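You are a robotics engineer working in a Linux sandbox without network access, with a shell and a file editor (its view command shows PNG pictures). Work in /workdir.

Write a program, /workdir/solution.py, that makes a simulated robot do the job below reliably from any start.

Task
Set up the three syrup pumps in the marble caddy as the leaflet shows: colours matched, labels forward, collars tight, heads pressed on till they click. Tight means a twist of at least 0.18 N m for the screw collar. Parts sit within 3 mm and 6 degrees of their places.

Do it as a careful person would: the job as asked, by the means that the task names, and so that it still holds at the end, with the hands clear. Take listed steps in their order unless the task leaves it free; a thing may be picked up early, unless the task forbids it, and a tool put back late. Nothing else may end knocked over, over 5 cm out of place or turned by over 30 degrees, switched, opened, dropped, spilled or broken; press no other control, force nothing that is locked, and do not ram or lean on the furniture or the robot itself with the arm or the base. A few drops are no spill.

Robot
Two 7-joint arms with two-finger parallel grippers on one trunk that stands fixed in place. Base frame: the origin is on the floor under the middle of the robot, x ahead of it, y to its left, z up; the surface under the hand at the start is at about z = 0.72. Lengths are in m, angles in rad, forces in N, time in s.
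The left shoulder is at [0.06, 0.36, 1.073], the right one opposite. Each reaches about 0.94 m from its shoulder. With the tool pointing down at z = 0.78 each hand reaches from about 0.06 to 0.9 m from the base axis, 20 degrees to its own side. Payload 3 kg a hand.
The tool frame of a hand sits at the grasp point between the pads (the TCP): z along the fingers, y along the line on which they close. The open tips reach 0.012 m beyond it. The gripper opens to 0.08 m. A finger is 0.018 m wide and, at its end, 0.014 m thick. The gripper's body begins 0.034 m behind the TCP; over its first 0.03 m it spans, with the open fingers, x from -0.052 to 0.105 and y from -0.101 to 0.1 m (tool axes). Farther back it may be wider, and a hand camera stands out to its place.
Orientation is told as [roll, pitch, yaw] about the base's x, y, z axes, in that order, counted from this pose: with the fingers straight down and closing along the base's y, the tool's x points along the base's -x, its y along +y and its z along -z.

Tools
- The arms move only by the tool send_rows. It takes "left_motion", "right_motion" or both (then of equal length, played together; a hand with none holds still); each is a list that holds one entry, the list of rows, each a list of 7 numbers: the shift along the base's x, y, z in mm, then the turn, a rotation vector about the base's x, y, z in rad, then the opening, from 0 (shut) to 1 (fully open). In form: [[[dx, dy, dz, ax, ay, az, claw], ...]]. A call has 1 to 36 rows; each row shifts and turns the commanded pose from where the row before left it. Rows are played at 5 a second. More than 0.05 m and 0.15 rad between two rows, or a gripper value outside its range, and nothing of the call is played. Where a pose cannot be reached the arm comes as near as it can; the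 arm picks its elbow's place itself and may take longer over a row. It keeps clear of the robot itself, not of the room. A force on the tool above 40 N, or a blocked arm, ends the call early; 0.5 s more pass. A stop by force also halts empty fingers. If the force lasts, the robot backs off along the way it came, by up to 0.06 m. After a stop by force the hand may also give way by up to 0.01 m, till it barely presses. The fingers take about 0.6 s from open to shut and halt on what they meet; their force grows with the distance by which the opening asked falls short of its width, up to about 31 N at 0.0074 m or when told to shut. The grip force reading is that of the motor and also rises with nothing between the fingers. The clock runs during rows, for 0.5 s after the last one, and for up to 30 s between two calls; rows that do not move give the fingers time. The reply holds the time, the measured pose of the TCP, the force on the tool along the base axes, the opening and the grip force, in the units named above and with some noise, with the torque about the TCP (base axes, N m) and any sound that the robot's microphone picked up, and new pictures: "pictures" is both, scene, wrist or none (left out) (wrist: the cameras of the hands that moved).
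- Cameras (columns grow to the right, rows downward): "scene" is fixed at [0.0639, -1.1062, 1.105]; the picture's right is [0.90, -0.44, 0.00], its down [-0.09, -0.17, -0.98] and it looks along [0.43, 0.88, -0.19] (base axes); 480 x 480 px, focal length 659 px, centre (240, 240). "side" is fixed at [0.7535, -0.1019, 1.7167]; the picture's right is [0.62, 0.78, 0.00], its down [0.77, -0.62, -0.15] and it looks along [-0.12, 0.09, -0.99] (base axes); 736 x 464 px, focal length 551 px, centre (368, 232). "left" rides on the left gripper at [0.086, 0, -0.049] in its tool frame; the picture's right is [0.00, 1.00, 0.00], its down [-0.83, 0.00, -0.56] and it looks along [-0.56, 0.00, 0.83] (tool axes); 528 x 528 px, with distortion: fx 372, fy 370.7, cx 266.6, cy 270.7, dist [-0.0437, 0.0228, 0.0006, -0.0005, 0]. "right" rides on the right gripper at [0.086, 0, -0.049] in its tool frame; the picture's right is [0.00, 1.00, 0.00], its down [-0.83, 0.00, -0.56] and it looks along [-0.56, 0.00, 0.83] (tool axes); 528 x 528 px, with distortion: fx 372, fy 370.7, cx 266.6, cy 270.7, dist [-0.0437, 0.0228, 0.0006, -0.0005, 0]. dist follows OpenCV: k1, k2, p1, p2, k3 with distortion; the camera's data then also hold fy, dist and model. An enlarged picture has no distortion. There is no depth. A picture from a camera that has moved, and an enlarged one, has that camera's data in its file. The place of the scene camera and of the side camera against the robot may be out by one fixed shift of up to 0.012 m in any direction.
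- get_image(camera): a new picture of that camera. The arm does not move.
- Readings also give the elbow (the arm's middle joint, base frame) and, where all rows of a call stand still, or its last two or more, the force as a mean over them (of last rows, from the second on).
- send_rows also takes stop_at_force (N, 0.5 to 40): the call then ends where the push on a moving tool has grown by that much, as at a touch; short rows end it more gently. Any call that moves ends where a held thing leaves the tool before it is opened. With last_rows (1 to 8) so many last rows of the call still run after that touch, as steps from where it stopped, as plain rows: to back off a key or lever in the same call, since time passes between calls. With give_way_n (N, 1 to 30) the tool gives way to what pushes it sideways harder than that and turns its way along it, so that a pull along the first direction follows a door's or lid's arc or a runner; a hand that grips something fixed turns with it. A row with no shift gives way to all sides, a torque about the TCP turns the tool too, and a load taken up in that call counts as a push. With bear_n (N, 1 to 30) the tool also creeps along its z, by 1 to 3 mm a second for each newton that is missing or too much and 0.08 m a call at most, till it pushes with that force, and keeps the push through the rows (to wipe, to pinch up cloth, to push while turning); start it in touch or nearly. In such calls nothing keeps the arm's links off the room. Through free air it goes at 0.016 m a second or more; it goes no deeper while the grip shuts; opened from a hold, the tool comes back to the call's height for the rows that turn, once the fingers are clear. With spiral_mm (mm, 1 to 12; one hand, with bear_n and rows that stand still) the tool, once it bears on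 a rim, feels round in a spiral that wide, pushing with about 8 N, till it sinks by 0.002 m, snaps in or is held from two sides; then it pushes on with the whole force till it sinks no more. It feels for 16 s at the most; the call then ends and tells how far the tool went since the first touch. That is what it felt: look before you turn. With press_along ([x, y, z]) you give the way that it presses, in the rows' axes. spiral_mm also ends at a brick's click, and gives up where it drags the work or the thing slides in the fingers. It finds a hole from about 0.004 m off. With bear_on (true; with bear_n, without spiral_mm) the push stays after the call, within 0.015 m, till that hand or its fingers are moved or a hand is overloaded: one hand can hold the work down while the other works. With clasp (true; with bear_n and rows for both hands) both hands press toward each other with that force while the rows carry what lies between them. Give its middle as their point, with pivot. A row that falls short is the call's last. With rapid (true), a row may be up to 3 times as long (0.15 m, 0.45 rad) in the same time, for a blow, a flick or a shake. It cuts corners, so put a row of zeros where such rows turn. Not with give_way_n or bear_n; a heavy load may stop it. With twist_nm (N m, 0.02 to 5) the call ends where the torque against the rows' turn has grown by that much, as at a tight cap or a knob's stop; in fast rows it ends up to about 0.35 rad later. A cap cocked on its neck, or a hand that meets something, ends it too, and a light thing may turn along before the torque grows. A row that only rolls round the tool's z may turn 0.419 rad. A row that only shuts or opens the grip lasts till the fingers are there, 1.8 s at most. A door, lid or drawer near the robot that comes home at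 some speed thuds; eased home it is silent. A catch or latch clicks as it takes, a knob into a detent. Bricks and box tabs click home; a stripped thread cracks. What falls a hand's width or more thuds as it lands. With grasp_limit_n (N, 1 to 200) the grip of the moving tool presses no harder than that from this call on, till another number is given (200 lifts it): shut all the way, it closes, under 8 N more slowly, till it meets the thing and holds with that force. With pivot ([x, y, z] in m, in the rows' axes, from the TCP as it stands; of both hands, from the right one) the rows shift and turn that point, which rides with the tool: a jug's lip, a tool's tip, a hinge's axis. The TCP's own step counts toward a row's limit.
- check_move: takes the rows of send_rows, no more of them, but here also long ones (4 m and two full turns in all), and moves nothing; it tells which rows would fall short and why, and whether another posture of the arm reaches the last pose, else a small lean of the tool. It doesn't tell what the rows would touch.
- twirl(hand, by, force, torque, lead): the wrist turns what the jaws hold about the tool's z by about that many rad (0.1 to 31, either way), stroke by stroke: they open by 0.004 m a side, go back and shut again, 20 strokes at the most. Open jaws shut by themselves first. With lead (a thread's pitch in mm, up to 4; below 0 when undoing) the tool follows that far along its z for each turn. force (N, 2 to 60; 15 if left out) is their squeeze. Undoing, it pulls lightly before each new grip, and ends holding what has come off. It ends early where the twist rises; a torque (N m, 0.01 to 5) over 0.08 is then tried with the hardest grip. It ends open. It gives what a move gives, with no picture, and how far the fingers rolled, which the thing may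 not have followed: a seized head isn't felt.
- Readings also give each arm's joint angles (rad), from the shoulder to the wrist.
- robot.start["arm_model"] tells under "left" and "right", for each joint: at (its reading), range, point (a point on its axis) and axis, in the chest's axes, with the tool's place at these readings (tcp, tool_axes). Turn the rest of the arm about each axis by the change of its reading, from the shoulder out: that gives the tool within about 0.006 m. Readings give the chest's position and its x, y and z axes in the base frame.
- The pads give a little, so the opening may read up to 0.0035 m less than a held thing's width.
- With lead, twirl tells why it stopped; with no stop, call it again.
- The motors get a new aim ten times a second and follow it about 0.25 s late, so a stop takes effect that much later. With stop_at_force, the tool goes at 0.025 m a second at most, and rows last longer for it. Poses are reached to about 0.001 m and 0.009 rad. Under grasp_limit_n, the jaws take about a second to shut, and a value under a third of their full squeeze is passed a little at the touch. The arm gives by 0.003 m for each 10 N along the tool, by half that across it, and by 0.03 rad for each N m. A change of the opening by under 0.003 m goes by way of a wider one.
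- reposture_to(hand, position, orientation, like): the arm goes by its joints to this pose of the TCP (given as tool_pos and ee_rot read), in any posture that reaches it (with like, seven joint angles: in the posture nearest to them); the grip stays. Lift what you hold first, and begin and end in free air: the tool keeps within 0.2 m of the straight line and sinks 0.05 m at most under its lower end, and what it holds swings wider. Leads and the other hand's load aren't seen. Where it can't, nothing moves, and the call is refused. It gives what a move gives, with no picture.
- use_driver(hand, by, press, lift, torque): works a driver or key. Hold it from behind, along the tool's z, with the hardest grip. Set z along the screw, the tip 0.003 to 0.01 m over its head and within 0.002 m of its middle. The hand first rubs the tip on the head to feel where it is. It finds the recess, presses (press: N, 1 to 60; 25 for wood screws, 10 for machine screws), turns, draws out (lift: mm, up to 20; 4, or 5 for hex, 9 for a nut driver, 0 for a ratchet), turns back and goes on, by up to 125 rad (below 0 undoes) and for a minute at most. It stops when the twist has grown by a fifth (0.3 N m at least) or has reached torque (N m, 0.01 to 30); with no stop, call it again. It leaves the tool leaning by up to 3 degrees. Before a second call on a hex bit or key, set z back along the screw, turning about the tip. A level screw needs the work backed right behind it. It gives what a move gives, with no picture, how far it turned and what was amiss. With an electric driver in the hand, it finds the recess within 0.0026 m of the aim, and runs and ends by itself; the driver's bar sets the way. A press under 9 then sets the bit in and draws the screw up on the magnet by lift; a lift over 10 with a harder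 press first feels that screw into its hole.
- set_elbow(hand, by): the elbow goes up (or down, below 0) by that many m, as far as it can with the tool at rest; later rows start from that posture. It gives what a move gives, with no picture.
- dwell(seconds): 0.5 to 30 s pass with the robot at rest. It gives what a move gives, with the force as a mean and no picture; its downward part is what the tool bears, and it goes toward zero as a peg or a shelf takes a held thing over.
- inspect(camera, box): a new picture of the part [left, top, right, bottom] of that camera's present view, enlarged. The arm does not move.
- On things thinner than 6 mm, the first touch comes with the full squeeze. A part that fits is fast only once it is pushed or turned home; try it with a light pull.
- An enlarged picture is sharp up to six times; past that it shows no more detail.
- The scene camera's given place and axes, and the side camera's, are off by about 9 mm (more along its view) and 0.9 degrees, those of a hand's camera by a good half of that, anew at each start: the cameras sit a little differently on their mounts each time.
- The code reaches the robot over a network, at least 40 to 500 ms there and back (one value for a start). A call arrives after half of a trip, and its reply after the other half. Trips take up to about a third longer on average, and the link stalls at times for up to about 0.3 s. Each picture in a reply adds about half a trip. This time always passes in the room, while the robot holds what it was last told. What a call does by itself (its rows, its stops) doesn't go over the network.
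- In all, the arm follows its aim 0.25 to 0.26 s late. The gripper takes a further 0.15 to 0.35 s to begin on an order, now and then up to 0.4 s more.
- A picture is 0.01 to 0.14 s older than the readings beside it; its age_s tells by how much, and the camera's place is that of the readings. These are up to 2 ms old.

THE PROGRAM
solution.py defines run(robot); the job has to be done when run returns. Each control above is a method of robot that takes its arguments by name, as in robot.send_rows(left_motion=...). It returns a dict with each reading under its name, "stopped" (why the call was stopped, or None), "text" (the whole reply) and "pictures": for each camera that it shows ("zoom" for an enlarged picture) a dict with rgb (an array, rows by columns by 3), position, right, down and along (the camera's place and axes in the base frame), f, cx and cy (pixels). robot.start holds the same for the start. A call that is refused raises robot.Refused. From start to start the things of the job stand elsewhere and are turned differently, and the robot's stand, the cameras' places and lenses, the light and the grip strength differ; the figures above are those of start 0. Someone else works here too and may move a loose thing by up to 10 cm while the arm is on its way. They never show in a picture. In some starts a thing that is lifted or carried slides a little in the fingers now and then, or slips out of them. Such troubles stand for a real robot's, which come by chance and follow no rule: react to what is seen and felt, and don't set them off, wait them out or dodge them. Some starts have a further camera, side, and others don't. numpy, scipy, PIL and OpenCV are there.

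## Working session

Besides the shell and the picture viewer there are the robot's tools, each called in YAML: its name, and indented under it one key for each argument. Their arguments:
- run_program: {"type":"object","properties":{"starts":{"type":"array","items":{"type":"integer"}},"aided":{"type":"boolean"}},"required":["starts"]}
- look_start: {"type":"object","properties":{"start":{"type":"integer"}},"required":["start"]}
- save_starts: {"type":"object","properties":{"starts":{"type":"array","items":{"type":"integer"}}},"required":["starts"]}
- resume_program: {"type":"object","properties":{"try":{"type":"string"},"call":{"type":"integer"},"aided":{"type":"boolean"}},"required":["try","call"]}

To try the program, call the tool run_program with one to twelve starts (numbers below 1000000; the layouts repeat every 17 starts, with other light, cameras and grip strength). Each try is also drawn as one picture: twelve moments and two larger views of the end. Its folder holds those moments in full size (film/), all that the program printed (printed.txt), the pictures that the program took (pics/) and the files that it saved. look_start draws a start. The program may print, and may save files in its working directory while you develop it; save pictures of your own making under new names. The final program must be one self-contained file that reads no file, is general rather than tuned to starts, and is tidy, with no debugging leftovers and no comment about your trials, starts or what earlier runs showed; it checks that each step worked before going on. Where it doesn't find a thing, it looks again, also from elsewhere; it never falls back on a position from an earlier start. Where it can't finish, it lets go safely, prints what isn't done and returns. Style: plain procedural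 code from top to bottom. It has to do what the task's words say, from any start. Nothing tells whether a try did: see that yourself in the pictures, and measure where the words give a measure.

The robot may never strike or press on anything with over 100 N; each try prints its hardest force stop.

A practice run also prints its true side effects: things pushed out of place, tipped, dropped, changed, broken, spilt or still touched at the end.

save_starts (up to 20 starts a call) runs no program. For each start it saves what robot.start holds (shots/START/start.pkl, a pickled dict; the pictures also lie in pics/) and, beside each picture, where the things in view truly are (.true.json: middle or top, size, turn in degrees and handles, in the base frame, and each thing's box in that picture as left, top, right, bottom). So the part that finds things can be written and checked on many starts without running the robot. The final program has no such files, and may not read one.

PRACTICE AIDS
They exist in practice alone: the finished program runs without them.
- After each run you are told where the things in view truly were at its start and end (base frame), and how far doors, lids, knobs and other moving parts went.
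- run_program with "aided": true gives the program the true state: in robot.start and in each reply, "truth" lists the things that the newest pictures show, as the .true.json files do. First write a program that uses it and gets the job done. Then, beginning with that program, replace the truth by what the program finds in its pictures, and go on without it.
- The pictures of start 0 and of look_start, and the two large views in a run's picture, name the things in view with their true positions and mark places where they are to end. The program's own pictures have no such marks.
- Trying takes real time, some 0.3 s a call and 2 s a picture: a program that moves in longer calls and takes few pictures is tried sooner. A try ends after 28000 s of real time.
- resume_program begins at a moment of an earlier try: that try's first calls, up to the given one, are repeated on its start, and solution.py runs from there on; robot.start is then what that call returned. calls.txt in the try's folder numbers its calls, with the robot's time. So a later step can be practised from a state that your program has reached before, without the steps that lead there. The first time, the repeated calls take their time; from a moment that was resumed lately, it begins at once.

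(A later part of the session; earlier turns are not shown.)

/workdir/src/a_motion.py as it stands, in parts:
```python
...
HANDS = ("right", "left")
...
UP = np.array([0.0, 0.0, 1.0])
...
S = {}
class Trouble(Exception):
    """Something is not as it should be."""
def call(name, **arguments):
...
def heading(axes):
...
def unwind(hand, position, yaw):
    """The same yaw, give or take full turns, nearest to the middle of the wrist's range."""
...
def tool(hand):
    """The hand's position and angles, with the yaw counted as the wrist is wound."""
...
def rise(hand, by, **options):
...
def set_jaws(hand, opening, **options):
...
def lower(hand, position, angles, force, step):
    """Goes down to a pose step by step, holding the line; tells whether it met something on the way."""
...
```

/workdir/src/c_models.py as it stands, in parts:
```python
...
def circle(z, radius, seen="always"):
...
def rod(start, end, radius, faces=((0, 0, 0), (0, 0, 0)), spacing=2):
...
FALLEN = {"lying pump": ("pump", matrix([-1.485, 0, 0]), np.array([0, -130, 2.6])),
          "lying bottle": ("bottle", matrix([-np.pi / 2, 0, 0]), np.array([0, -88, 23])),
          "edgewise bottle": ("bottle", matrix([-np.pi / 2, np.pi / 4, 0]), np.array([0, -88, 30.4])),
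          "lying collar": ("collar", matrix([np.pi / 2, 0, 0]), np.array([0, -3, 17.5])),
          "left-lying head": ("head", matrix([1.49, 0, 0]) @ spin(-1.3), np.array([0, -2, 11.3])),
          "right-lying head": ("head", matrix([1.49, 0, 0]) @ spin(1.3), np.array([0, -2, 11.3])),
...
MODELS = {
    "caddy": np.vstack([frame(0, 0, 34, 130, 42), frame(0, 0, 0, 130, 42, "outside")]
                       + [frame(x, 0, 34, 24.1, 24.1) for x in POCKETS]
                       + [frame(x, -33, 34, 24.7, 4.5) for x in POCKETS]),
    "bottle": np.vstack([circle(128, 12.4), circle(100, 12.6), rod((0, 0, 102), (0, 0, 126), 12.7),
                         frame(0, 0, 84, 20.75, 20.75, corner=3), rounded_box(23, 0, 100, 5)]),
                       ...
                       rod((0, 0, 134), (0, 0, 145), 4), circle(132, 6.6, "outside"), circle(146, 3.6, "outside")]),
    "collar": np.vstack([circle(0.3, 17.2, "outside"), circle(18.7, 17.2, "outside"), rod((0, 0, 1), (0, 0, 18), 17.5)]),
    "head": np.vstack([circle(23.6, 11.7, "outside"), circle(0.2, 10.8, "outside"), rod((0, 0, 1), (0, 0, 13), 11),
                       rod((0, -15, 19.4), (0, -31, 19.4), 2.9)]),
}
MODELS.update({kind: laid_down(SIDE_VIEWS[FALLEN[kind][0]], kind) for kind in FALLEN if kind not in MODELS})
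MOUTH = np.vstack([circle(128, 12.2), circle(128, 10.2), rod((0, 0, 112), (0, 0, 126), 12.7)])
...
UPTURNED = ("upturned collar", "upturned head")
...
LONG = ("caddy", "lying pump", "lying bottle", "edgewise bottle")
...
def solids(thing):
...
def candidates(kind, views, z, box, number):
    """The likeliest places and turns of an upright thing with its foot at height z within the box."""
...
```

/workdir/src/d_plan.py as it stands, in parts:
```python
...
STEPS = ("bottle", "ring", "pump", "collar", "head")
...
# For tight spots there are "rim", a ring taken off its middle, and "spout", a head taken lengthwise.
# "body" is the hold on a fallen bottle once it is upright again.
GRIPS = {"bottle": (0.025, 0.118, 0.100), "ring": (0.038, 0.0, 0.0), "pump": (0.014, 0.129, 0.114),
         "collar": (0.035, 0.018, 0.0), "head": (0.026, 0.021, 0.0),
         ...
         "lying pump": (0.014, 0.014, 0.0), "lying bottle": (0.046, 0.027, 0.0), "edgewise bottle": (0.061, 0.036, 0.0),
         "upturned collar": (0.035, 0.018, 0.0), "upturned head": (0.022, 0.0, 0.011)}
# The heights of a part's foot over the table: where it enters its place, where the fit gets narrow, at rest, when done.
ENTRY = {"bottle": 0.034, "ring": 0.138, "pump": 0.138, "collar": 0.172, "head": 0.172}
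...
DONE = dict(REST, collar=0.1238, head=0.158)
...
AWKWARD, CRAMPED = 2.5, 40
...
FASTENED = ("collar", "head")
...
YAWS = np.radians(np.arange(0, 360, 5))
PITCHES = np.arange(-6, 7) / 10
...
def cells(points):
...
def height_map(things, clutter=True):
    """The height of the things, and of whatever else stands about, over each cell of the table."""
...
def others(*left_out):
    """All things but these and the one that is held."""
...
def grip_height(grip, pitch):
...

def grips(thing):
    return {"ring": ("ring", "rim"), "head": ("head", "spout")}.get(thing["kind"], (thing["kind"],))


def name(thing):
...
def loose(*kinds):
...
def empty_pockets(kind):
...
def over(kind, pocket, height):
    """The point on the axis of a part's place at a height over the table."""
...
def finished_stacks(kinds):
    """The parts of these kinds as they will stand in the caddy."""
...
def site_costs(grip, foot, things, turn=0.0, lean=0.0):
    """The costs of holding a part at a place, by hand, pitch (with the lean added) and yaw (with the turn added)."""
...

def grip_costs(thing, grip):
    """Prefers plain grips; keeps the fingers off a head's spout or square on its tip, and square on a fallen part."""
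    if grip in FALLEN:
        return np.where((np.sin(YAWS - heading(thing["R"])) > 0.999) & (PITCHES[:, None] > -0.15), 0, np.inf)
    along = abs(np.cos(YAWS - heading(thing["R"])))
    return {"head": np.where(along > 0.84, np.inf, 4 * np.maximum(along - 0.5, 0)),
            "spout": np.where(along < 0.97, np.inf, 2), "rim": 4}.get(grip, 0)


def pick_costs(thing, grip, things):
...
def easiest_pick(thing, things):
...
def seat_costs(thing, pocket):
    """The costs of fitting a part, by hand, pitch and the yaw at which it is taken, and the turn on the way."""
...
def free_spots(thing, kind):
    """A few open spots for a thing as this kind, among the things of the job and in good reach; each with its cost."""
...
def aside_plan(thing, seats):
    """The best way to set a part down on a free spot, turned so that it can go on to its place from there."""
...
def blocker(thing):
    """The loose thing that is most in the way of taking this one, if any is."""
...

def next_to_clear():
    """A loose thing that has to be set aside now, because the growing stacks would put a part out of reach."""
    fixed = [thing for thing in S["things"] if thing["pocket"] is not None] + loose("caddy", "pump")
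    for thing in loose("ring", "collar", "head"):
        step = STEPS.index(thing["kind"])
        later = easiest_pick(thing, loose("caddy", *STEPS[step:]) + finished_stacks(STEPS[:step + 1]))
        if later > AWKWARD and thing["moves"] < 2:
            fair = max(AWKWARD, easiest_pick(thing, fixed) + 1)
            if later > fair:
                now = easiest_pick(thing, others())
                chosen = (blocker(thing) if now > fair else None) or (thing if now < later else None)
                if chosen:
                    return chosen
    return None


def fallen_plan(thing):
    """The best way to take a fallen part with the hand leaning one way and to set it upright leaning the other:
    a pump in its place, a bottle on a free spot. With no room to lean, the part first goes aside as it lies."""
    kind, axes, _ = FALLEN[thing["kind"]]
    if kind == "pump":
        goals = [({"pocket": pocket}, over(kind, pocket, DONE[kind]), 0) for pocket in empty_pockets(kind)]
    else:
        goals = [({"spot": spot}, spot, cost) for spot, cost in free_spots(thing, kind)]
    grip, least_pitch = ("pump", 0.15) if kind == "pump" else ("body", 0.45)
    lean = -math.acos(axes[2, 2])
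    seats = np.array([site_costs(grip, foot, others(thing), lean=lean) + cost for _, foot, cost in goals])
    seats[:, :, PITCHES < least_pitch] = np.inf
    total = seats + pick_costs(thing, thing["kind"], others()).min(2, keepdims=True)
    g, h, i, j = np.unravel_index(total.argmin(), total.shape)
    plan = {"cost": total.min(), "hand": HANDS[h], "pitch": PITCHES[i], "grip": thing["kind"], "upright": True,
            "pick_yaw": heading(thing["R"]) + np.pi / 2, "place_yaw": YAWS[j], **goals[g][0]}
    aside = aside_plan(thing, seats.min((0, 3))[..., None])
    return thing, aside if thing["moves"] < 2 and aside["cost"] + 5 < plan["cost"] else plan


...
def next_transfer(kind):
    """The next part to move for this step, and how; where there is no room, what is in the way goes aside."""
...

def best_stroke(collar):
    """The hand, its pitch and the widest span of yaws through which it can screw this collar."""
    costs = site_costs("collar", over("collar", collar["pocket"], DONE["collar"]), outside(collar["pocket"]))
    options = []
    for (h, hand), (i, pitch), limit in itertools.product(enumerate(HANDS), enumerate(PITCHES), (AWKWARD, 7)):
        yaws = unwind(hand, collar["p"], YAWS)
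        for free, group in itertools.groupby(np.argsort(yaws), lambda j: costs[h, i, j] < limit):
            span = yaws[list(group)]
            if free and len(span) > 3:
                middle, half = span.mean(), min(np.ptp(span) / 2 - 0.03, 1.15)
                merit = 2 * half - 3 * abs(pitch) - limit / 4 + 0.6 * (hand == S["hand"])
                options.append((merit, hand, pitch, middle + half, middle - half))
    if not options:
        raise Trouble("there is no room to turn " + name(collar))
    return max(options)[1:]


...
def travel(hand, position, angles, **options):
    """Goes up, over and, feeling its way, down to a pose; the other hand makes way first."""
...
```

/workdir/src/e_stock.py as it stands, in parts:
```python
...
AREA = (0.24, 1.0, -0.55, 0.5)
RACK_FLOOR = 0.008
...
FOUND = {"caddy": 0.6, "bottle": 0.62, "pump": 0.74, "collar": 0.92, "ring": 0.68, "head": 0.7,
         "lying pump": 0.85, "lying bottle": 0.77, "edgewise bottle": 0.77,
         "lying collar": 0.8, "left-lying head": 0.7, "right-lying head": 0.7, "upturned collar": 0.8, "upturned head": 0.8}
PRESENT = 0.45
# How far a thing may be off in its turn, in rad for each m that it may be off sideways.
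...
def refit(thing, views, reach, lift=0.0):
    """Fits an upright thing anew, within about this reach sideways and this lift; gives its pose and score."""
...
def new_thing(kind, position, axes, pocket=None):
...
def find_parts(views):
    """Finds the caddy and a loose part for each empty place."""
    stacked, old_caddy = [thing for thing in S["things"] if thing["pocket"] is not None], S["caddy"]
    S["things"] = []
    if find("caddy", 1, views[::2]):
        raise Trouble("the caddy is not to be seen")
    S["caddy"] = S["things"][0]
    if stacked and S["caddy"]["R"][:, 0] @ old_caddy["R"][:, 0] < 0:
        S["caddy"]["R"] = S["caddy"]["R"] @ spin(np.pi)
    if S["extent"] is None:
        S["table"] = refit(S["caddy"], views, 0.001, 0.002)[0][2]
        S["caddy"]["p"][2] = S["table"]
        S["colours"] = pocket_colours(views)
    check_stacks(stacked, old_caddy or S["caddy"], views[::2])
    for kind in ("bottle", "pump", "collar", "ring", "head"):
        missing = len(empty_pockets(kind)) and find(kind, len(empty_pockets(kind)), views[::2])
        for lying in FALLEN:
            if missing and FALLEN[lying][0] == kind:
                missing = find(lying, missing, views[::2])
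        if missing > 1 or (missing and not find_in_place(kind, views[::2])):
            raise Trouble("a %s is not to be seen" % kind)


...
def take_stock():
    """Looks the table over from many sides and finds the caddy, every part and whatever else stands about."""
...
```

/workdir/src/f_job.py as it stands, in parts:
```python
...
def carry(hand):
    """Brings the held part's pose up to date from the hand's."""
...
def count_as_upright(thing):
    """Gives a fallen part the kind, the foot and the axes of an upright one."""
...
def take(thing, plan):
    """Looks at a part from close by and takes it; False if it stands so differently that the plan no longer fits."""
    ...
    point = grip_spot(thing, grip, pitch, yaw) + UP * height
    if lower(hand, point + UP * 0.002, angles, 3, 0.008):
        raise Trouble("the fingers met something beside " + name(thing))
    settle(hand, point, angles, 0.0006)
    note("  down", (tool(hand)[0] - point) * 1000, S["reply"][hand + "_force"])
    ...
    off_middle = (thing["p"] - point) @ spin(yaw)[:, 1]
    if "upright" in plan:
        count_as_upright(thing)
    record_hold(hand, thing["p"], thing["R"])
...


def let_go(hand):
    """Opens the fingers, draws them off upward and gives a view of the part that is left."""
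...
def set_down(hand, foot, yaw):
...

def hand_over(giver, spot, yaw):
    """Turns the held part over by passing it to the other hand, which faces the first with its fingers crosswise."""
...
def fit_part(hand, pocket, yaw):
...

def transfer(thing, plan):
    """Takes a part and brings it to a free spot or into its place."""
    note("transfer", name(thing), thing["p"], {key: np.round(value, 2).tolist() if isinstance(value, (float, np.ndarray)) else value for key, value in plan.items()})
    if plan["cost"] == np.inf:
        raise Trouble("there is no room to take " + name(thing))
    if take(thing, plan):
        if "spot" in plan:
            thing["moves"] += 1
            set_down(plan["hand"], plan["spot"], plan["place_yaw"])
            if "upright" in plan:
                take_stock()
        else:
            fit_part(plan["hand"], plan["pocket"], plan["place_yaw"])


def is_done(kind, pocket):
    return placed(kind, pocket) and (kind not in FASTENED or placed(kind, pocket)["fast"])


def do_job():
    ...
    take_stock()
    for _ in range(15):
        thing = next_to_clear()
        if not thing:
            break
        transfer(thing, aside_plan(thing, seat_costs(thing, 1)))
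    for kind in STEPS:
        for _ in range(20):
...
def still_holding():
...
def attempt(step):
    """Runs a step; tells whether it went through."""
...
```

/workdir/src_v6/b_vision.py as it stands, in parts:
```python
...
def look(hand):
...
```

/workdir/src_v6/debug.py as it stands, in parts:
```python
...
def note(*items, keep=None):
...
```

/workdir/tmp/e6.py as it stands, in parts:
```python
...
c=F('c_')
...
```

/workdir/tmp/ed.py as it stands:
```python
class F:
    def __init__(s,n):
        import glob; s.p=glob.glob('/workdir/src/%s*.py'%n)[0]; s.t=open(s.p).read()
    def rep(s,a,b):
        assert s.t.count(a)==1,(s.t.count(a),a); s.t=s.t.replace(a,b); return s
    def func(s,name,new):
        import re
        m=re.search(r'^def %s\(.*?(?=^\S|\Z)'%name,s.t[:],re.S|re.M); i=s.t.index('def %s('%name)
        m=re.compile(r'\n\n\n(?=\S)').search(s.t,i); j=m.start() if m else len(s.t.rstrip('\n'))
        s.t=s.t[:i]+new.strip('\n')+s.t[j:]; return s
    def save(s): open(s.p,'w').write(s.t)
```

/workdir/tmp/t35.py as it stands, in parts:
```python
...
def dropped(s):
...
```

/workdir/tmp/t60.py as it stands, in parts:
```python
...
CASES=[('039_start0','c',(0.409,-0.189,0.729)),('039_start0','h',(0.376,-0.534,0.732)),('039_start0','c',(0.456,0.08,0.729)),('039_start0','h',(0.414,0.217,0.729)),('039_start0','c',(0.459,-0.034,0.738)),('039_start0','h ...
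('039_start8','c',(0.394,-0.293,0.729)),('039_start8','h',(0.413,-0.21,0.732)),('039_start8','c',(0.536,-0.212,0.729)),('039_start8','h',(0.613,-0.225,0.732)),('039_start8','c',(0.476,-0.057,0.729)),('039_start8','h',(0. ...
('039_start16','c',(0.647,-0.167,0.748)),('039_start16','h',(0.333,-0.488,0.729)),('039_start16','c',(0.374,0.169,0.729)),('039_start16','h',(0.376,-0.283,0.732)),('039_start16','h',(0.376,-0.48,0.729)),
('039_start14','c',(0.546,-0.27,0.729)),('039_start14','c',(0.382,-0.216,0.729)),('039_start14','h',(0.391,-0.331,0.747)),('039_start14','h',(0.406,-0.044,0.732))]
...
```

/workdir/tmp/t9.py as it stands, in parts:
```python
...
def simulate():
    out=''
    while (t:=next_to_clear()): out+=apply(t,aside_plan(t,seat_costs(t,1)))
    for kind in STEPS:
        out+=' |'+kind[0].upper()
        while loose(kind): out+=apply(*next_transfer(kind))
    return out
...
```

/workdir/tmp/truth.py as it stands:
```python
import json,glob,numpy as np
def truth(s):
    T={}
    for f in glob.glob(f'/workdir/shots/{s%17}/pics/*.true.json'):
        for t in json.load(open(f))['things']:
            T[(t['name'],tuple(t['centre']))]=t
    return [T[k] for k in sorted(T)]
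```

```bash
cd /workdir/tmp; cat t50.py | head -30; cat > e10.py <<'EOF'
from ed import F
F('c_').rep('''                       rod((0, -15, 19.4), (0, -31, 19.4), 2.9)]),
}
MODELS.update''','''                       rod((0, 0, 16), (0, 0, 22), 13, spacing=1), rod((0, -15, 19.4), (0, -31, 19.4), 2.9),
                       rod((0, -33.5, 18.3), (0, -37.5, 14.3), 2.6, spacing=1.4)]),
}
MODELS.update''').rep('''    "collar": np.vstack([circle(0.3, 17.2, "outside"), circle(18.7, 17.2, "outside"), rod((0, 0, 1), (0, 0, 18), 17.5)]),
''','''    "collar": np.vstack([circle(z, 17.2, "outside") for z in (0.3, 18.7)] + [rod((0, 0, 1), (0, 0, 18), 17.5)]),
''').save()

F('e_').rep('''         "lying pump": 0.85, "lying bottle": 0.77, "edgewise bottle": 0.77,
         "lying collar": 0.8, "left-lying head": 0.7, "right-lying head": 0.7, "upturned collar": 0.8, "upturned head": 0.8}
''','''         "lying pump": 0.85, "lying bottle": 0.77, "edgewise bottle": 0.77, "lying collar": 0.9,
         "left-lying head": 0.7, "right-lying head": 0.7, "upturned collar": 0.98, "upturned head": 0.85}
''').func('find','''
def find(kinds, number, views):
    """Adds the likeliest things of these kinds that are where nothing known is; gives how many are still missing."""
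    def vacant(thing):
        return height_map(S["things"], clutter=False)[cells(solids(thing)[0].mean(0))] == 0

    fits = []
    for kind in kinds:
        z = S["table"] + (RACK_FLOOR if kind == "pump" else 0)
        for position, axes in candidates(kind, views, z, AREA, 3 if kind == "caddy" else 10):
            if vacant(new_thing(kind, position, axes)):
                position, axes, score = refit(new_thing(kind, position, axes), views, 0.003, 0.001)
                fits.append((score, new_thing(kind, np.r_[position[:2], z], axes)))
        note("  find", kind, np.array(sorted((score for score, thing in fits if thing["kind"] == kind), reverse=True)))
    for score, thing in sorted(fits, key=lambda pair: -pair[0]):
        if number and score > FOUND[thing["kind"]] and vacant(thing):
            S["things"].append(thing)
            number -= 1
    return number
''').rep('''find("caddy", 1, views[::2])''','''find(["caddy"], 1, views[::2])''').rep('''        missing = len(empty_pockets(kind)) and find(kind, len(empty_pockets(kind)), views[::2])
        for lying in FALLEN:
            if missing and FALLEN[lying][0] == kind:
                missing = find(lying, missing, views[::2])
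''','''        missing, mistakable = len(empty_pockets(kind)), S["hold"] and kind in FASTENED
        for kinds in [[kind] + postures(kind)] if mistakable else [[kind], postures(kind)]:
            missing = missing and find(kinds, missing, views[::2])
''').save()

F('d_').rep('''# "body" is the hold on a fallen bottle once it is upright again.
''','''# "body" and "tipped" are the holds on a lying part once it is raised; "socket" takes an upturned head any way round.
''').rep('''         "upturned collar": (0.035, 0.018, 0.0), "upturned head": (0.022, 0.0, 0.011)}
''','''         "left-lying head": (0.022, 0.0, 0.0), "right-lying head": (0.022, 0.0, 0.0), "tipped": (0.035, 0.03, 0.0),
         "lying collar": (0.035, 0.022, 0.0), "upturned collar": (0.035, 0.018, 0.0),
         "upturned head": (0.022, 0.0, 0.011), "socket": (0.022, 0.0, 0.011)}
# How a lying part is raised: the grip that this ends in, the least pitch at which it is taken, and the lean on the way.
RAISING = {"pump": ("pump", 0.15, -1.485), "bottle": ("body", 0.45, -np.pi / 2),
           "collar": ("tipped", 0.55, -1.1), "head": ("tipped", 0.55, -1.1)}
''').func('grips','''
def grips(thing):
    return [thing["kind"]] + {"ring": ["rim"], "head": ["spout"], "upturned head": ["socket"]}.get(thing["kind"], [])
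''').func('fallen','''
def postures(kind):
    return [lying for lying in FALLEN if FALLEN[lying][0] == kind]


def fallen(kind):
    return loose(*postures(kind))
''').func('grip_costs','''
def grip_costs(thing, grip):
    """Prefers plain grips; keeps the fingers off a head's spout or square on its tip, and square on a lying part."""
    if grip in FALLEN and grip not in UPTURNED:
        return np.where((np.sin(YAWS - heading(thing["R"])) > 0.999) & (PITCHES[:, None] > -0.15), 0, np.inf)
    along = abs(np.cos(YAWS - heading(thing["R"])))
    return {"head": np.where(along > 0.84, np.inf, 4 * np.maximum(along - 0.5, 0)), "rim": 4,
            "spout": np.where(along < 0.97, np.inf, 2), "upturned head": np.where(along > 0.4, np.inf, 0)}.get(grip, 0)
''').func('next_to_clear','@@').rep('@@\n\n\n','').func('fallen_plan','''
def righting_costs(thing, foot):
    """The costs of setting a fallen part up at a place, by the hand and the pitch that take it and the last yaw."""
    kind = FALLEN[thing["kind"]][0]
    if thing["kind"] in UPTURNED:
        return np.where(PITCHES[:, None] == 0, site_costs(kind, foot, others(thing))[::-1], np.inf)
    grip, least_pitch, lean = RAISING[kind]
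    return np.where(PITCHES[:, None] > least_pitch, site_costs(grip, foot, others(thing), lean=lean), np.inf)


def fallen_plan(thing):
    """The best way to right a fallen part, a pump in its place; with no room for that it goes aside as it lies."""
    kind = FALLEN[thing["kind"]][0]
    if kind == "pump":
        goals = [({"pocket": pocket}, over(kind, pocket, DONE[kind]), 0) for pocket in empty_pockets(kind)]
    else:
        goals = [({"spot": spot}, spot, cost) for spot, cost in free_spots(thing, kind)]
    picks = pick_costs(thing, thing["kind"], others())
    seats = np.array([righting_costs(thing, foot) + cost for _, foot, cost in goals])
    total = seats + picks.min(2, keepdims=True)
    g, h, i, j = np.unravel_index(total.argmin(), total.shape)
    pick_yaw = YAWS[picks[h, i].argmin()] if thing["kind"] in UPTURNED else heading(thing["R"]) + np.pi / 2
    plan = {"cost": total.min(), "hand": HANDS[h], "pitch": PITCHES[i], "grip": thing["kind"], "righting": True,
            "pick_yaw": pick_yaw, "place_yaw": YAWS[j], **goals[g][0]}
    aside = aside_plan(thing, seats.min((0, 3))[..., None])
    return thing, aside if thing["moves"] < 2 and aside["cost"] + 5 < plan["cost"] else plan
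''').rep('''def best_stroke(collar):''','''def next_to_clear():
    """What has to be moved now and how: a fallen collar or head, or what the growing stacks would put out of reach."""
    for kind in filter(fallen, FASTENED):
        thing, plan = next_transfer(kind)
        if plan["cost"] < CRAMPED:
            return thing, plan
    fixed = [thing for thing in S["things"] if thing["pocket"] is not None] + loose("caddy", "pump")
    for thing in loose("ring", "collar", "head"):
        step = STEPS.index(thing["kind"])
        later = easiest_pick(thing, loose("caddy", *STEPS[step:]) + finished_stacks(STEPS[:step + 1]))
        if later > AWKWARD and thing["moves"] < 2:
            fair = max(AWKWARD, easiest_pick(thing, fixed) + 1)
            if later > fair:
                now = easiest_pick(thing, others())
                chosen = (blocker(thing) if now > fair else None) or (thing if now < later else None)
                if chosen:
                    return chosen, aside_plan(chosen, seat_costs(chosen, 1))
    return None


def best_stroke(collar):''').save()

F('f_').rep('''    if "upright" in plan:
        count_as_upright(thing)''','''    if "righting" in plan and kind in LONG:
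        count_as_upright(thing)''').rep('''def hand_over(giver''','''def tip_over(hand, spot, yaw):
    """Sets a small part that was taken lying down so steeply that it comes to rest on its end."""
    grip, _, lean = RAISING[FALLEN[S["held"]["kind"]][0]]
    angles = np.array([0, S["hold"]["pitch"] + lean, unwind(hand, spot, yaw)])
    point = spot + UP * grip_height(grip, angles[1])
    travel(hand, point + UP * 0.025, angles)
    lower(hand, point - UP * 0.012, angles, 2, 0.003)
    note("  tipped", (tool(hand)[0] - point) * 1000, S["reply"][hand + "_force"], carry(hand), keep=(S["held"]["kind"], S["held"]["p"], S["held"]["R"], look(hand)))
    let_go(hand)


def hand_over(giver''').func('transfer','''
def transfer(thing, plan):
    """Takes a part and brings it to a free spot or into its place."""
    note("transfer", name(thing), thing["p"], {key: np.round(value, 2).tolist() if isinstance(value, (float, np.ndarray)) else value for key, value in plan.items()})
    if plan["cost"] == np.inf:
        raise Trouble("there is no room to take " + name(thing))
    if not take(thing, plan):
        return
    if "pocket" in plan:
        fit_part(plan["hand"], plan["pocket"], plan["place_yaw"])
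    elif "righting" in plan:
        set_up = hand_over if thing["kind"] in UPTURNED else tip_over if thing["kind"] in FALLEN else set_down
        set_up(plan["hand"], plan["spot"], plan["place_yaw"])
        take_stock()
    else:
        thing["moves"] += 1
        set_down(plan["hand"], plan["spot"], plan["place_yaw"])
''').rep('''    for _ in range(15):
        thing = next_to_clear()
        if not thing:
            break
        transfer(thing, aside_plan(thing, seat_costs(thing, 1)))
''','''    for thing, plan in itertools.islice(iter(next_to_clear, None), 15):
        transfer(thing, plan)
''').save()
EOF
python e10.py; cd ..; python build.py; cat tmp/t9.py
```

```text
from k import *
def dropped(run):
    V,st=pickle.load(open('/workdir/runs/%s/views.pkl'%run,'rb')); S.update(st); return [full(v) for v in V]
CASES=[('032_start15',(0.496,-0.11,0.743)),('032_start15',(0.365,-0.113,0.743)),('033_start14',(0.488,0.014,0.75)),('033_start15',(0.784,0.105,0.743)),('033_start15',(0.776,-0.029,0.75)),
('033_start8',(0.783,-0.051,0.75)),('033_start8',(0.46,-0.098,0.743)),('033_start12',(0.493,0.131,0.746))]
if __name__=='__main__':
    ims=[]
    for run,p in CASES:
        V=dropped(run); p=np.array(p)
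        m=np.vstack([circle(0,70)])
        order=sorted(V[::2],key=lambda v:-len(edge_pixels(m,p,np.eye(3),v)[0])+100*np.linalg.norm(v['p']-p))
        ims+=[overlay(v,[(m,p,np.eye(3))],330) for v in (order[0],order[3])]
    grid(ims,4)
1852 lines
from lib import *
def world(l):
    T=true_things(l); S.update(table=0.72,held=None,hand=None,colours=[0,1,2])
    S['things']=[dict(kind=q['kind'],p=q['p'],R=spin(q['yaw']),colour=q['colour'],pocket=None,moves=0) for q in T]
    S['caddy']=[t for t in S['things'] if t['kind']=='caddy'][0]
    P=np.load(SETS[l]+'/cloud.npy'); top=height_map(S['things'],False)
    S['clutter']=P[P[:,2]>np.maximum(widened(top,0.016)[cells(P)]+0.012,np.where(widened(top,0.03)[cells(P)]>0,0.745,0))]
    xy=np.array([t['p'][:2] for t in S['things']]); S['extent']=(xy.min(0),xy.max(0))
def apply(t,pl):
    o=' %.1f'%pl['cost']+('%s%+d'%(pl['hand'][0],round(pl['pitch']*10)) if pl['pitch'] else '')
    if 'spot' in pl:
        t.update(p=pl['spot'],R=spin(pl['place_yaw']-pl['pick_yaw'])@t['R'],moves=t['moves']+1); return ' <%s%s @%.2f,%.2f>'%(pl['grip'][0],o,*pl['spot'][:2])
    t.update(p=over(t['kind'],pl['pocket'],DONE[t['kind']]),R=S['caddy']['R'],pocket=pl['pocket']); return o
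def simulate():
    out=''
    while (t:=next_to_clear()): out+=apply(t,aside_plan(t,seat_costs(t,1)))
    for kind in STEPS:
        out+=' |'+kind[0].upper()
        while loose(kind): out+=apply(*next_transfer(kind))
    return out
if __name__=='__main__':
  for l in map(int,sys.argv[1:]):
    world(l); t0=time.time(); out=simulate()
    print(l,'%ds'%(time.time()-t0),out,flush=True)
```

```bash
cd /workdir/tmp; sed -i 's/out+=apply(t,aside_plan(t,seat_costs(t,1)))/out+=apply(*t)/' t9.py; cat lib.py | head -30; cat k.py; cat > t64.py <<'EOF'
from t60 import *
import lib
for run in sys.argv[1:]:
    V=dropped(run); print('==',run)
    S['things']=[t for t in S['things'] if t['kind'] in('caddy','pump') or (t['kind']=='bottle' and t['colour'] is not None)]
    for kind in ('collar','ring','head'):
        t0=time.time(); m=find([kind]+postures(kind),3,V[::2]); print(kind,'missing',m,'%.0fs'%(time.time()-t0))
    for t in S['things']:
        if t['kind'] not in ('caddy','pump','bottle'):
            print('  ',t['kind'],t['p'],round(np.degrees(heading(t['R']))))
            if t['kind'] in FALLEN:
                t0=time.time(); pl=fallen_plan(t)[1]; print('      ',{key: np.round(value, 2).tolist() if isinstance(value, (float, np.ndarray)) else value for key, value in pl.items()},'%.0fs'%(time.time()-t0))
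    print([c[1:] for c in CASES if c[0]==run])
    V=None
EOF
export OMP_NUM_THREADS=1 OPENBLAS_NUM_THREADS=1; (python t64.py 039_start0 039_start8 > o1.txt 2>&1 &  python t64.py 039_start14 039_start16 > o2.txt 2>&1; wait); cat o1.txt o2.txt
```

```text
import sys,glob,pickle,time,os
for f in sorted(glob.glob('/workdir/src/[a-z]_*.py')): exec(compile(open(f).read(),f,'exec'))
from truth import truth
def note(*a,keep=None): print(*a)
np.set_printoptions(precision=2,suppress=True,linewidth=220)
SETS={int(d.split('start')[1])%17:d for d in glob.glob('/workdir/runs/01[234]_start*')}
def load(l):
    d=SETS[l]; S['mount']={h:np.zeros(6) for h in HANDS}; c=d+'/mount.pkl'
    if os.path.exists(c): S['mount']=pickle.load(open(c,'rb'))
    V=[make_view(h,{'pictures':{h:pic},h+'_tool_pos':p,h+'_ee_rot':a,h+'_gripper_width':0.08}) for h,pic,p,a,q,e in pickle.load(open(d+'/log.pkl','rb'))]
    if not os.path.exists(c):
        t=time.time(); ok=calibrate(V); pickle.dump(S['mount'],open(c,'wb')); print(l,ok,'%.1f'%(time.time()-t),S['mount']['right']*1000,S['mount']['left']*1000)
    return V
def save(f,im): cv2.imwrite(f,np.ascontiguousarray(im[...,::-1]))
def grid(ims,cols,f='/workdir/tmp/a.png'):
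    ims=list(ims)
    while len(ims)%cols: ims.append(ims[0]*0)
    save(f,np.vstack([np.hstack(ims[i:i+cols]) for i in range(0,len(ims),cols)]))
def true_things(l):
    T=[]
    for t in truth(l):
        n=t['name']; k=[w for w in ('caddy','bottle','ring','collar','head','pump') if w in n][0]
        p=np.array(t['centre'],float); p[2]-=t['size'][2]/2; y=np.radians(t['yaw'])
        if k=='head': p[:2]-=0.0125*np.array([np.sin(y),-np.cos(y)])
        c=[i for i,w in enumerate((('choc','brown'),('caramel','orange'),('vanilla','yellow'))) if any(q in n for q in w)]
        T.append(dict(kind=k,p=p,yaw=y,colour=c[0] if c else None))
    return T
X0=np.array([-1.79,-1.11,1.77,2.25,-1.84,-5.47,1.45,1.97,10.57,2.16,-6.48,-9.24])/1000
def old(run,i,w=0.08):
    tag,h,pic,(p,R)=pickle.load(open('/workdir/runs/%s_start0/log.pkl'%run,'rb'))[i]
import sys; sys.path.insert(0,'/workdir/tmp')
from lib import *
def kept(run):
    K=pickle.load(open(glob.glob('/workdir/runs/%s*/kept.pkl'%run)[0],'rb'))
    return K
def full(v):
    v=dict(v); v['log']=cv2.GaussianBlur(np.log(v['rgb'].astype(np.float32)+10),(0,0),0.7); v['field']=edge_field(v['log']); return v
== 039_start0
  find collar [0.89 0.82 0.82 0.71 0.71 0.68 0.43]
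  find lying collar [1.12 1.11 0.38]
  find upturned collar [1.26 1.16 0.93 0.85 0.74]
collar missing 0 9s
  find ring [1.24 1.19 1.11 0.93 0.67 0.5 ]
ring missing 0 2s
  find head [1.05 0.53 0.5  0.41 0.39 0.38]
  find left-lying head [0.37 0.35 0.33 0.32 0.29 0.27 0.26 0.19 0.17]
  find right-lying head [0.87 0.78 0.35 0.33 0.31 0.29 0.26 0.25 0.23 0.22]
  find upturned head [0.67 0.55 0.54 0.49 0.44 0.39 0.38 0.37 0.36 0.35]
head missing 0 28s
   upturned collar [0.46 0.08 0.72] 0
       {'cost': inf, 'hand': 'right', 'pitch': -0.6, 'grip': 'upturned collar', 'righting': True, 'pick_yaw': 0.0, 'place_yaw': 0.0, 'spot': [0.41, -0.28, 0.72]} 1s
   upturned collar [ 0.41 -0.19  0.72] 0
       {'cost': 1.25, 'hand': 'left', 'pitch': 0.0, 'grip': 'upturned collar', 'righting': True, 'pick_yaw': 4.54, 'place_yaw': 1.13, 'spot': [0.41, -0.22, 0.72]} 1s
   lying collar [ 0.45 -0.03  0.72] 53
       {'cost': 3.77, 'hand': 'right', 'pitch': 0.6, 'grip': 'lying collar', 'righting': True, 'pick_yaw': 2.49, 'place_yaw': 0.79, 'spot': [0.41, -0.02, 0.72]} 1s
   ring [ 0.78 -0.15  0.72] 0
   ring [ 0.54 -0.07  0.72] 0
   ring [ 0.47 -0.11  0.72] 0
   head [ 0.39 -0.53  0.72] -49
   right-lying head [ 0.41 -0.11  0.72] -93
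       {'cost': 4.77, 'hand': 'right', 'pitch': 0.0, 'grip': 'right-lying head', 'pick_yaw': 6.2, 'place_yaw': 6.2, 'spot': [0.41, -0.28, 0.72]} 1s
   right-lying head [0.4  0.2  0.72] 85
       {'cost': 5.86, 'hand': 'right', 'pitch': 0.6, 'grip': 'right-lying head', 'righting': True, 'pick_yaw': 3.06, 'place_yaw': 1.4, 'spot': [0.41, -0.28, 0.72]} 1s
[('c', (0.409, -0.189, 0.729)), ('h', (0.376, -0.534, 0.732)), ('c', (0.456, 0.08, 0.729)), ('h', (0.414, 0.217, 0.729)), ('c', (0.459, -0.034, 0.738)), ('h', (0.398, -0.12, 0.729))]
== 039_start8
  find collar [0.77 0.76 0.75 0.71 0.71 0.57 0.54]
  find lying collar []
  find upturned collar [1.08 1.07 1.06 0.9  0.83 0.69 0.55]
collar missing 0 9s
  find ring [1.22 1.14 0.97 0.56 0.46]
ring missing 0 2s
  find head [1.18 0.93 0.5  0.49 0.46]
  find left-lying head [1.03 0.5  0.42 0.4  0.33 0.33 0.28 0.25 0.24]
  find right-lying head [0.56 0.42 0.33 0.32 0.3  0.29 0.28 0.27 0.26]
  find upturned head [1.17 0.81 0.59 0.59 0.56 0.44 0.38 0.38 0.36]
head missing 0 27s
   upturned collar [ 0.4  -0.29  0.72] 0
       {'cost': 1.71, 'hand': 'right', 'pitch': 0.0, 'grip': 'upturned collar', 'righting': True, 'pick_yaw': 0.96, 'place_yaw': 4.63, 'spot': [0.47, -0.14, 0.72]} 1s
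   upturned collar [ 0.48 -0.06  0.72] 0
       {'cost': 1.17, 'hand': 'left', 'pitch': 0.0, 'grip': 'upturned collar', 'righting': True, 'pick_yaw': 3.32, 'place_yaw': 2.44, 'spot': [0.47, -0.13, 0.72]} 1s
   upturned collar [ 0.54 -0.21  0.72] 0
       {'cost': 1.25, 'hand': 'right', 'pitch': 0.0, 'grip': 'upturned collar', 'righting': True, 'pick_yaw': 0.87, 'place_yaw': 4.01, 'spot': [0.49, -0.15, 0.72]} 1s
   ring [ 0.75 -0.15  0.72] 0
   ring [ 0.64 -0.26  0.72] 0
   ring [ 0.52 -0.01  0.72] 0
   head [ 0.61 -0.21  0.72] 22
   upturned head [ 0.43 -0.21  0.72] -11
       {'cost': 1.63, 'hand': 'right', 'pitch': 0.0, 'grip': 'upturned head', 'righting': True, 'pick_yaw': 1.13, 'place_yaw': 4.54, 'spot': [0.42, -0.2, 0.72]} 2s
   left-lying head [ 0.49 -0.33  0.72] 6
       {'cost': 4.98, 'hand': 'right', 'pitch': 0.6, 'grip': 'left-lying head', 'righting': True, 'pick_yaw': 1.68, 'place_yaw': 1.48, 'spot': [0.47, -0.14, 0.72]} 1s
[('c', (0.394, -0.293, 0.729)), ('h', (0.413, -0.21, 0.732)), ('c', (0.536, -0.212, 0.729)), ('h', (0.613, -0.225, 0.732)), ('c', (0.476, -0.057, 0.729)), ('h', (0.482, -0.342, 0.729))]
== 039_start14
  find collar [1.47 1.37 1.27 0.81 0.76 0.73 0.58]
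  find lying collar [0.5  0.49 0.35]
  find upturned collar [0.95 0.9  0.87 0.85 0.82 0.77]
collar missing 0 9s
  find ring [1.3  1.21 0.87 0.45]
ring missing 0 2s
  find head [0.9  0.44 0.44 0.41]
  find left-lying head [0.59 0.39 0.33 0.33 0.33 0.32 0.32 0.3  0.3  0.28]
  find right-lying head [0.44 0.4  0.39 0.36 0.34 0.33 0.3  0.29 0.27 0.26]
  find upturned head [1.09 0.62 0.55 0.55 0.41 0.39 0.37]
head missing 2 27s
   collar [ 0.58 -0.06  0.72] 0
   collar [ 0.55 -0.27  0.72] 0
   collar [ 0.38 -0.22  0.72] 0
   ring [0.47 0.13 0.72] 0
   ring [0.42 0.06 0.72] 0
   ring [ 0.38 -0.33  0.72] 0
   upturned head [ 0.4  -0.04  0.72] 153
       {'cost': 0.0, 'hand': 'left', 'pitch': 0.0, 'grip': 'upturned head', 'righting': True, 'pick_yaw': 4.63, 'place_yaw': 1.57, 'spot': [0.4, -0.04, 0.72]} 2s
[('c', (0.546, -0.27, 0.729)), ('c', (0.382, -0.216, 0.729)), ('h', (0.391, -0.331, 0.747)), ('h', (0.406, -0.044, 0.732))]
== 039_start16
  find collar [0.86 0.77 0.77 0.73 0.43 0.41 0.36]
  find lying collar []
  find upturned collar [1.23 0.9  0.9  0.8  0.43]
collar missing 2 8s
  find ring [1.24 1.23 1.11 0.92 0.87 0.51 0.47]
ring missing 0 2s
  find head [0.86 0.53 0.46 0.42 0.39]
  find left-lying head [0.62 0.41 0.4  0.39 0.36 0.33 0.31 0.21 0.15 0.14]
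  find right-lying head [0.54 0.36 0.35 0.34 0.31 0.31 0.29 0.29 0.28 0.26]
  find upturned head [1.14 0.65 0.56 0.55 0.4  0.4  0.38 0.36 0.34]
head missing 2 28s
   upturned collar [0.37 0.17 0.72] 0
       {'cost': 1.87, 'hand': 'left', 'pitch': 0.0, 'grip': 'upturned collar', 'righting': True, 'pick_yaw': 4.97, 'place_yaw': 0.87, 'spot': [0.45, -0.32, 0.72]} 1s
   ring [0.37 0.09 0.72] 0
   ring [ 0.53 -0.26  0.72] 0
   ring [ 0.74 -0.17  0.72] 0
   upturned head [ 0.37 -0.27  0.72] 94
       {'cost': 4.37, 'hand': 'right', 'pitch': 0.0, 'grip': 'upturned head', 'righting': True, 'pick_yaw': 0.44, 'place_yaw': 6.02, 'spot': [0.37, -0.18, 0.72]} 1s
[('c', (0.647, -0.167, 0.748)), ('h', (0.333, -0.488, 0.729)), ('c', (0.374, 0.169, 0.729)), ('h', (0.376, -0.283, 0.732)), ('h', (0.376, -0.48, 0.729))]
```

```bash
cd /workdir/tmp; cat > e11.py <<'EOF'
from ed import F
F('f_').rep('''def withdraw():''','''def put_down():
    if still_holding():
        point, angles = tool(S["hand"])
        lower(S["hand"], np.r_[point[:2], S["table"] + 0.015], angles, 3.5, 0.02)


def withdraw():''').rep('''        if not attempt(put_back):
            attempt(put_aside)
''','''        if not attempt(put_back) and not attempt(put_aside):
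            attempt(put_down)
''').save()
EOF
python e11.py; cat > x9.py <<'EOF'


def lay_part(thing):
    kind = thing["kind"]
    picks = pick_costs(thing, kind, others())
    spot = free_spots(dict(thing, kind="ring", p=np.array([0.55, -0.1, 0.72])), "ring")[0][0]
    total = picks.min(2, keepdims=True) + site_costs("tipped", spot + UP * 0.012, others(thing), lean=1.4)
    h, i, j = np.unravel_index(total.argmin(), total.shape)
    if total.min() > 16:
        return False
    plan = {"hand": HANDS[h], "pitch": PITCHES[i], "grip": kind, "pick_yaw": YAWS[picks[h, i].argmin()]}
    if not (take(thing, plan) or take(thing, plan)):
        return False
    hand = HANDS[h]
    travel(hand, spot + UP * 0.042, np.array([0, PITCHES[i] + 1.4, unwind(hand, spot, YAWS[j])]))
    set_jaws(hand, 0.07)
    call("dwell", seconds=2.0)
    S["held"] = None
    rise(hand, 0.1)
    thing.update(p=spot, R=np.eye(3))
    note("LAID", name(thing), spot, keep=(kind, spot, np.eye(3), look(hand)))
    return True


STAGED = []


def do_job():
    if not STAGED:
        take_stock()
        STAGED.append(1)
        for kind in ("head", "collar"):
            for thing in loose(kind):
                if lay_part(thing):
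                    break
    take_stock()
    for _ in range(8):
        if not fallen("head") + fallen("collar"):
            note("ALL UPRIGHT")
            return
        transfer(*next_to_clear())


ROUNDS = 3
EOF
cd ..; python build.py exp tmp/x9.py
```

```text
1902 lines
```

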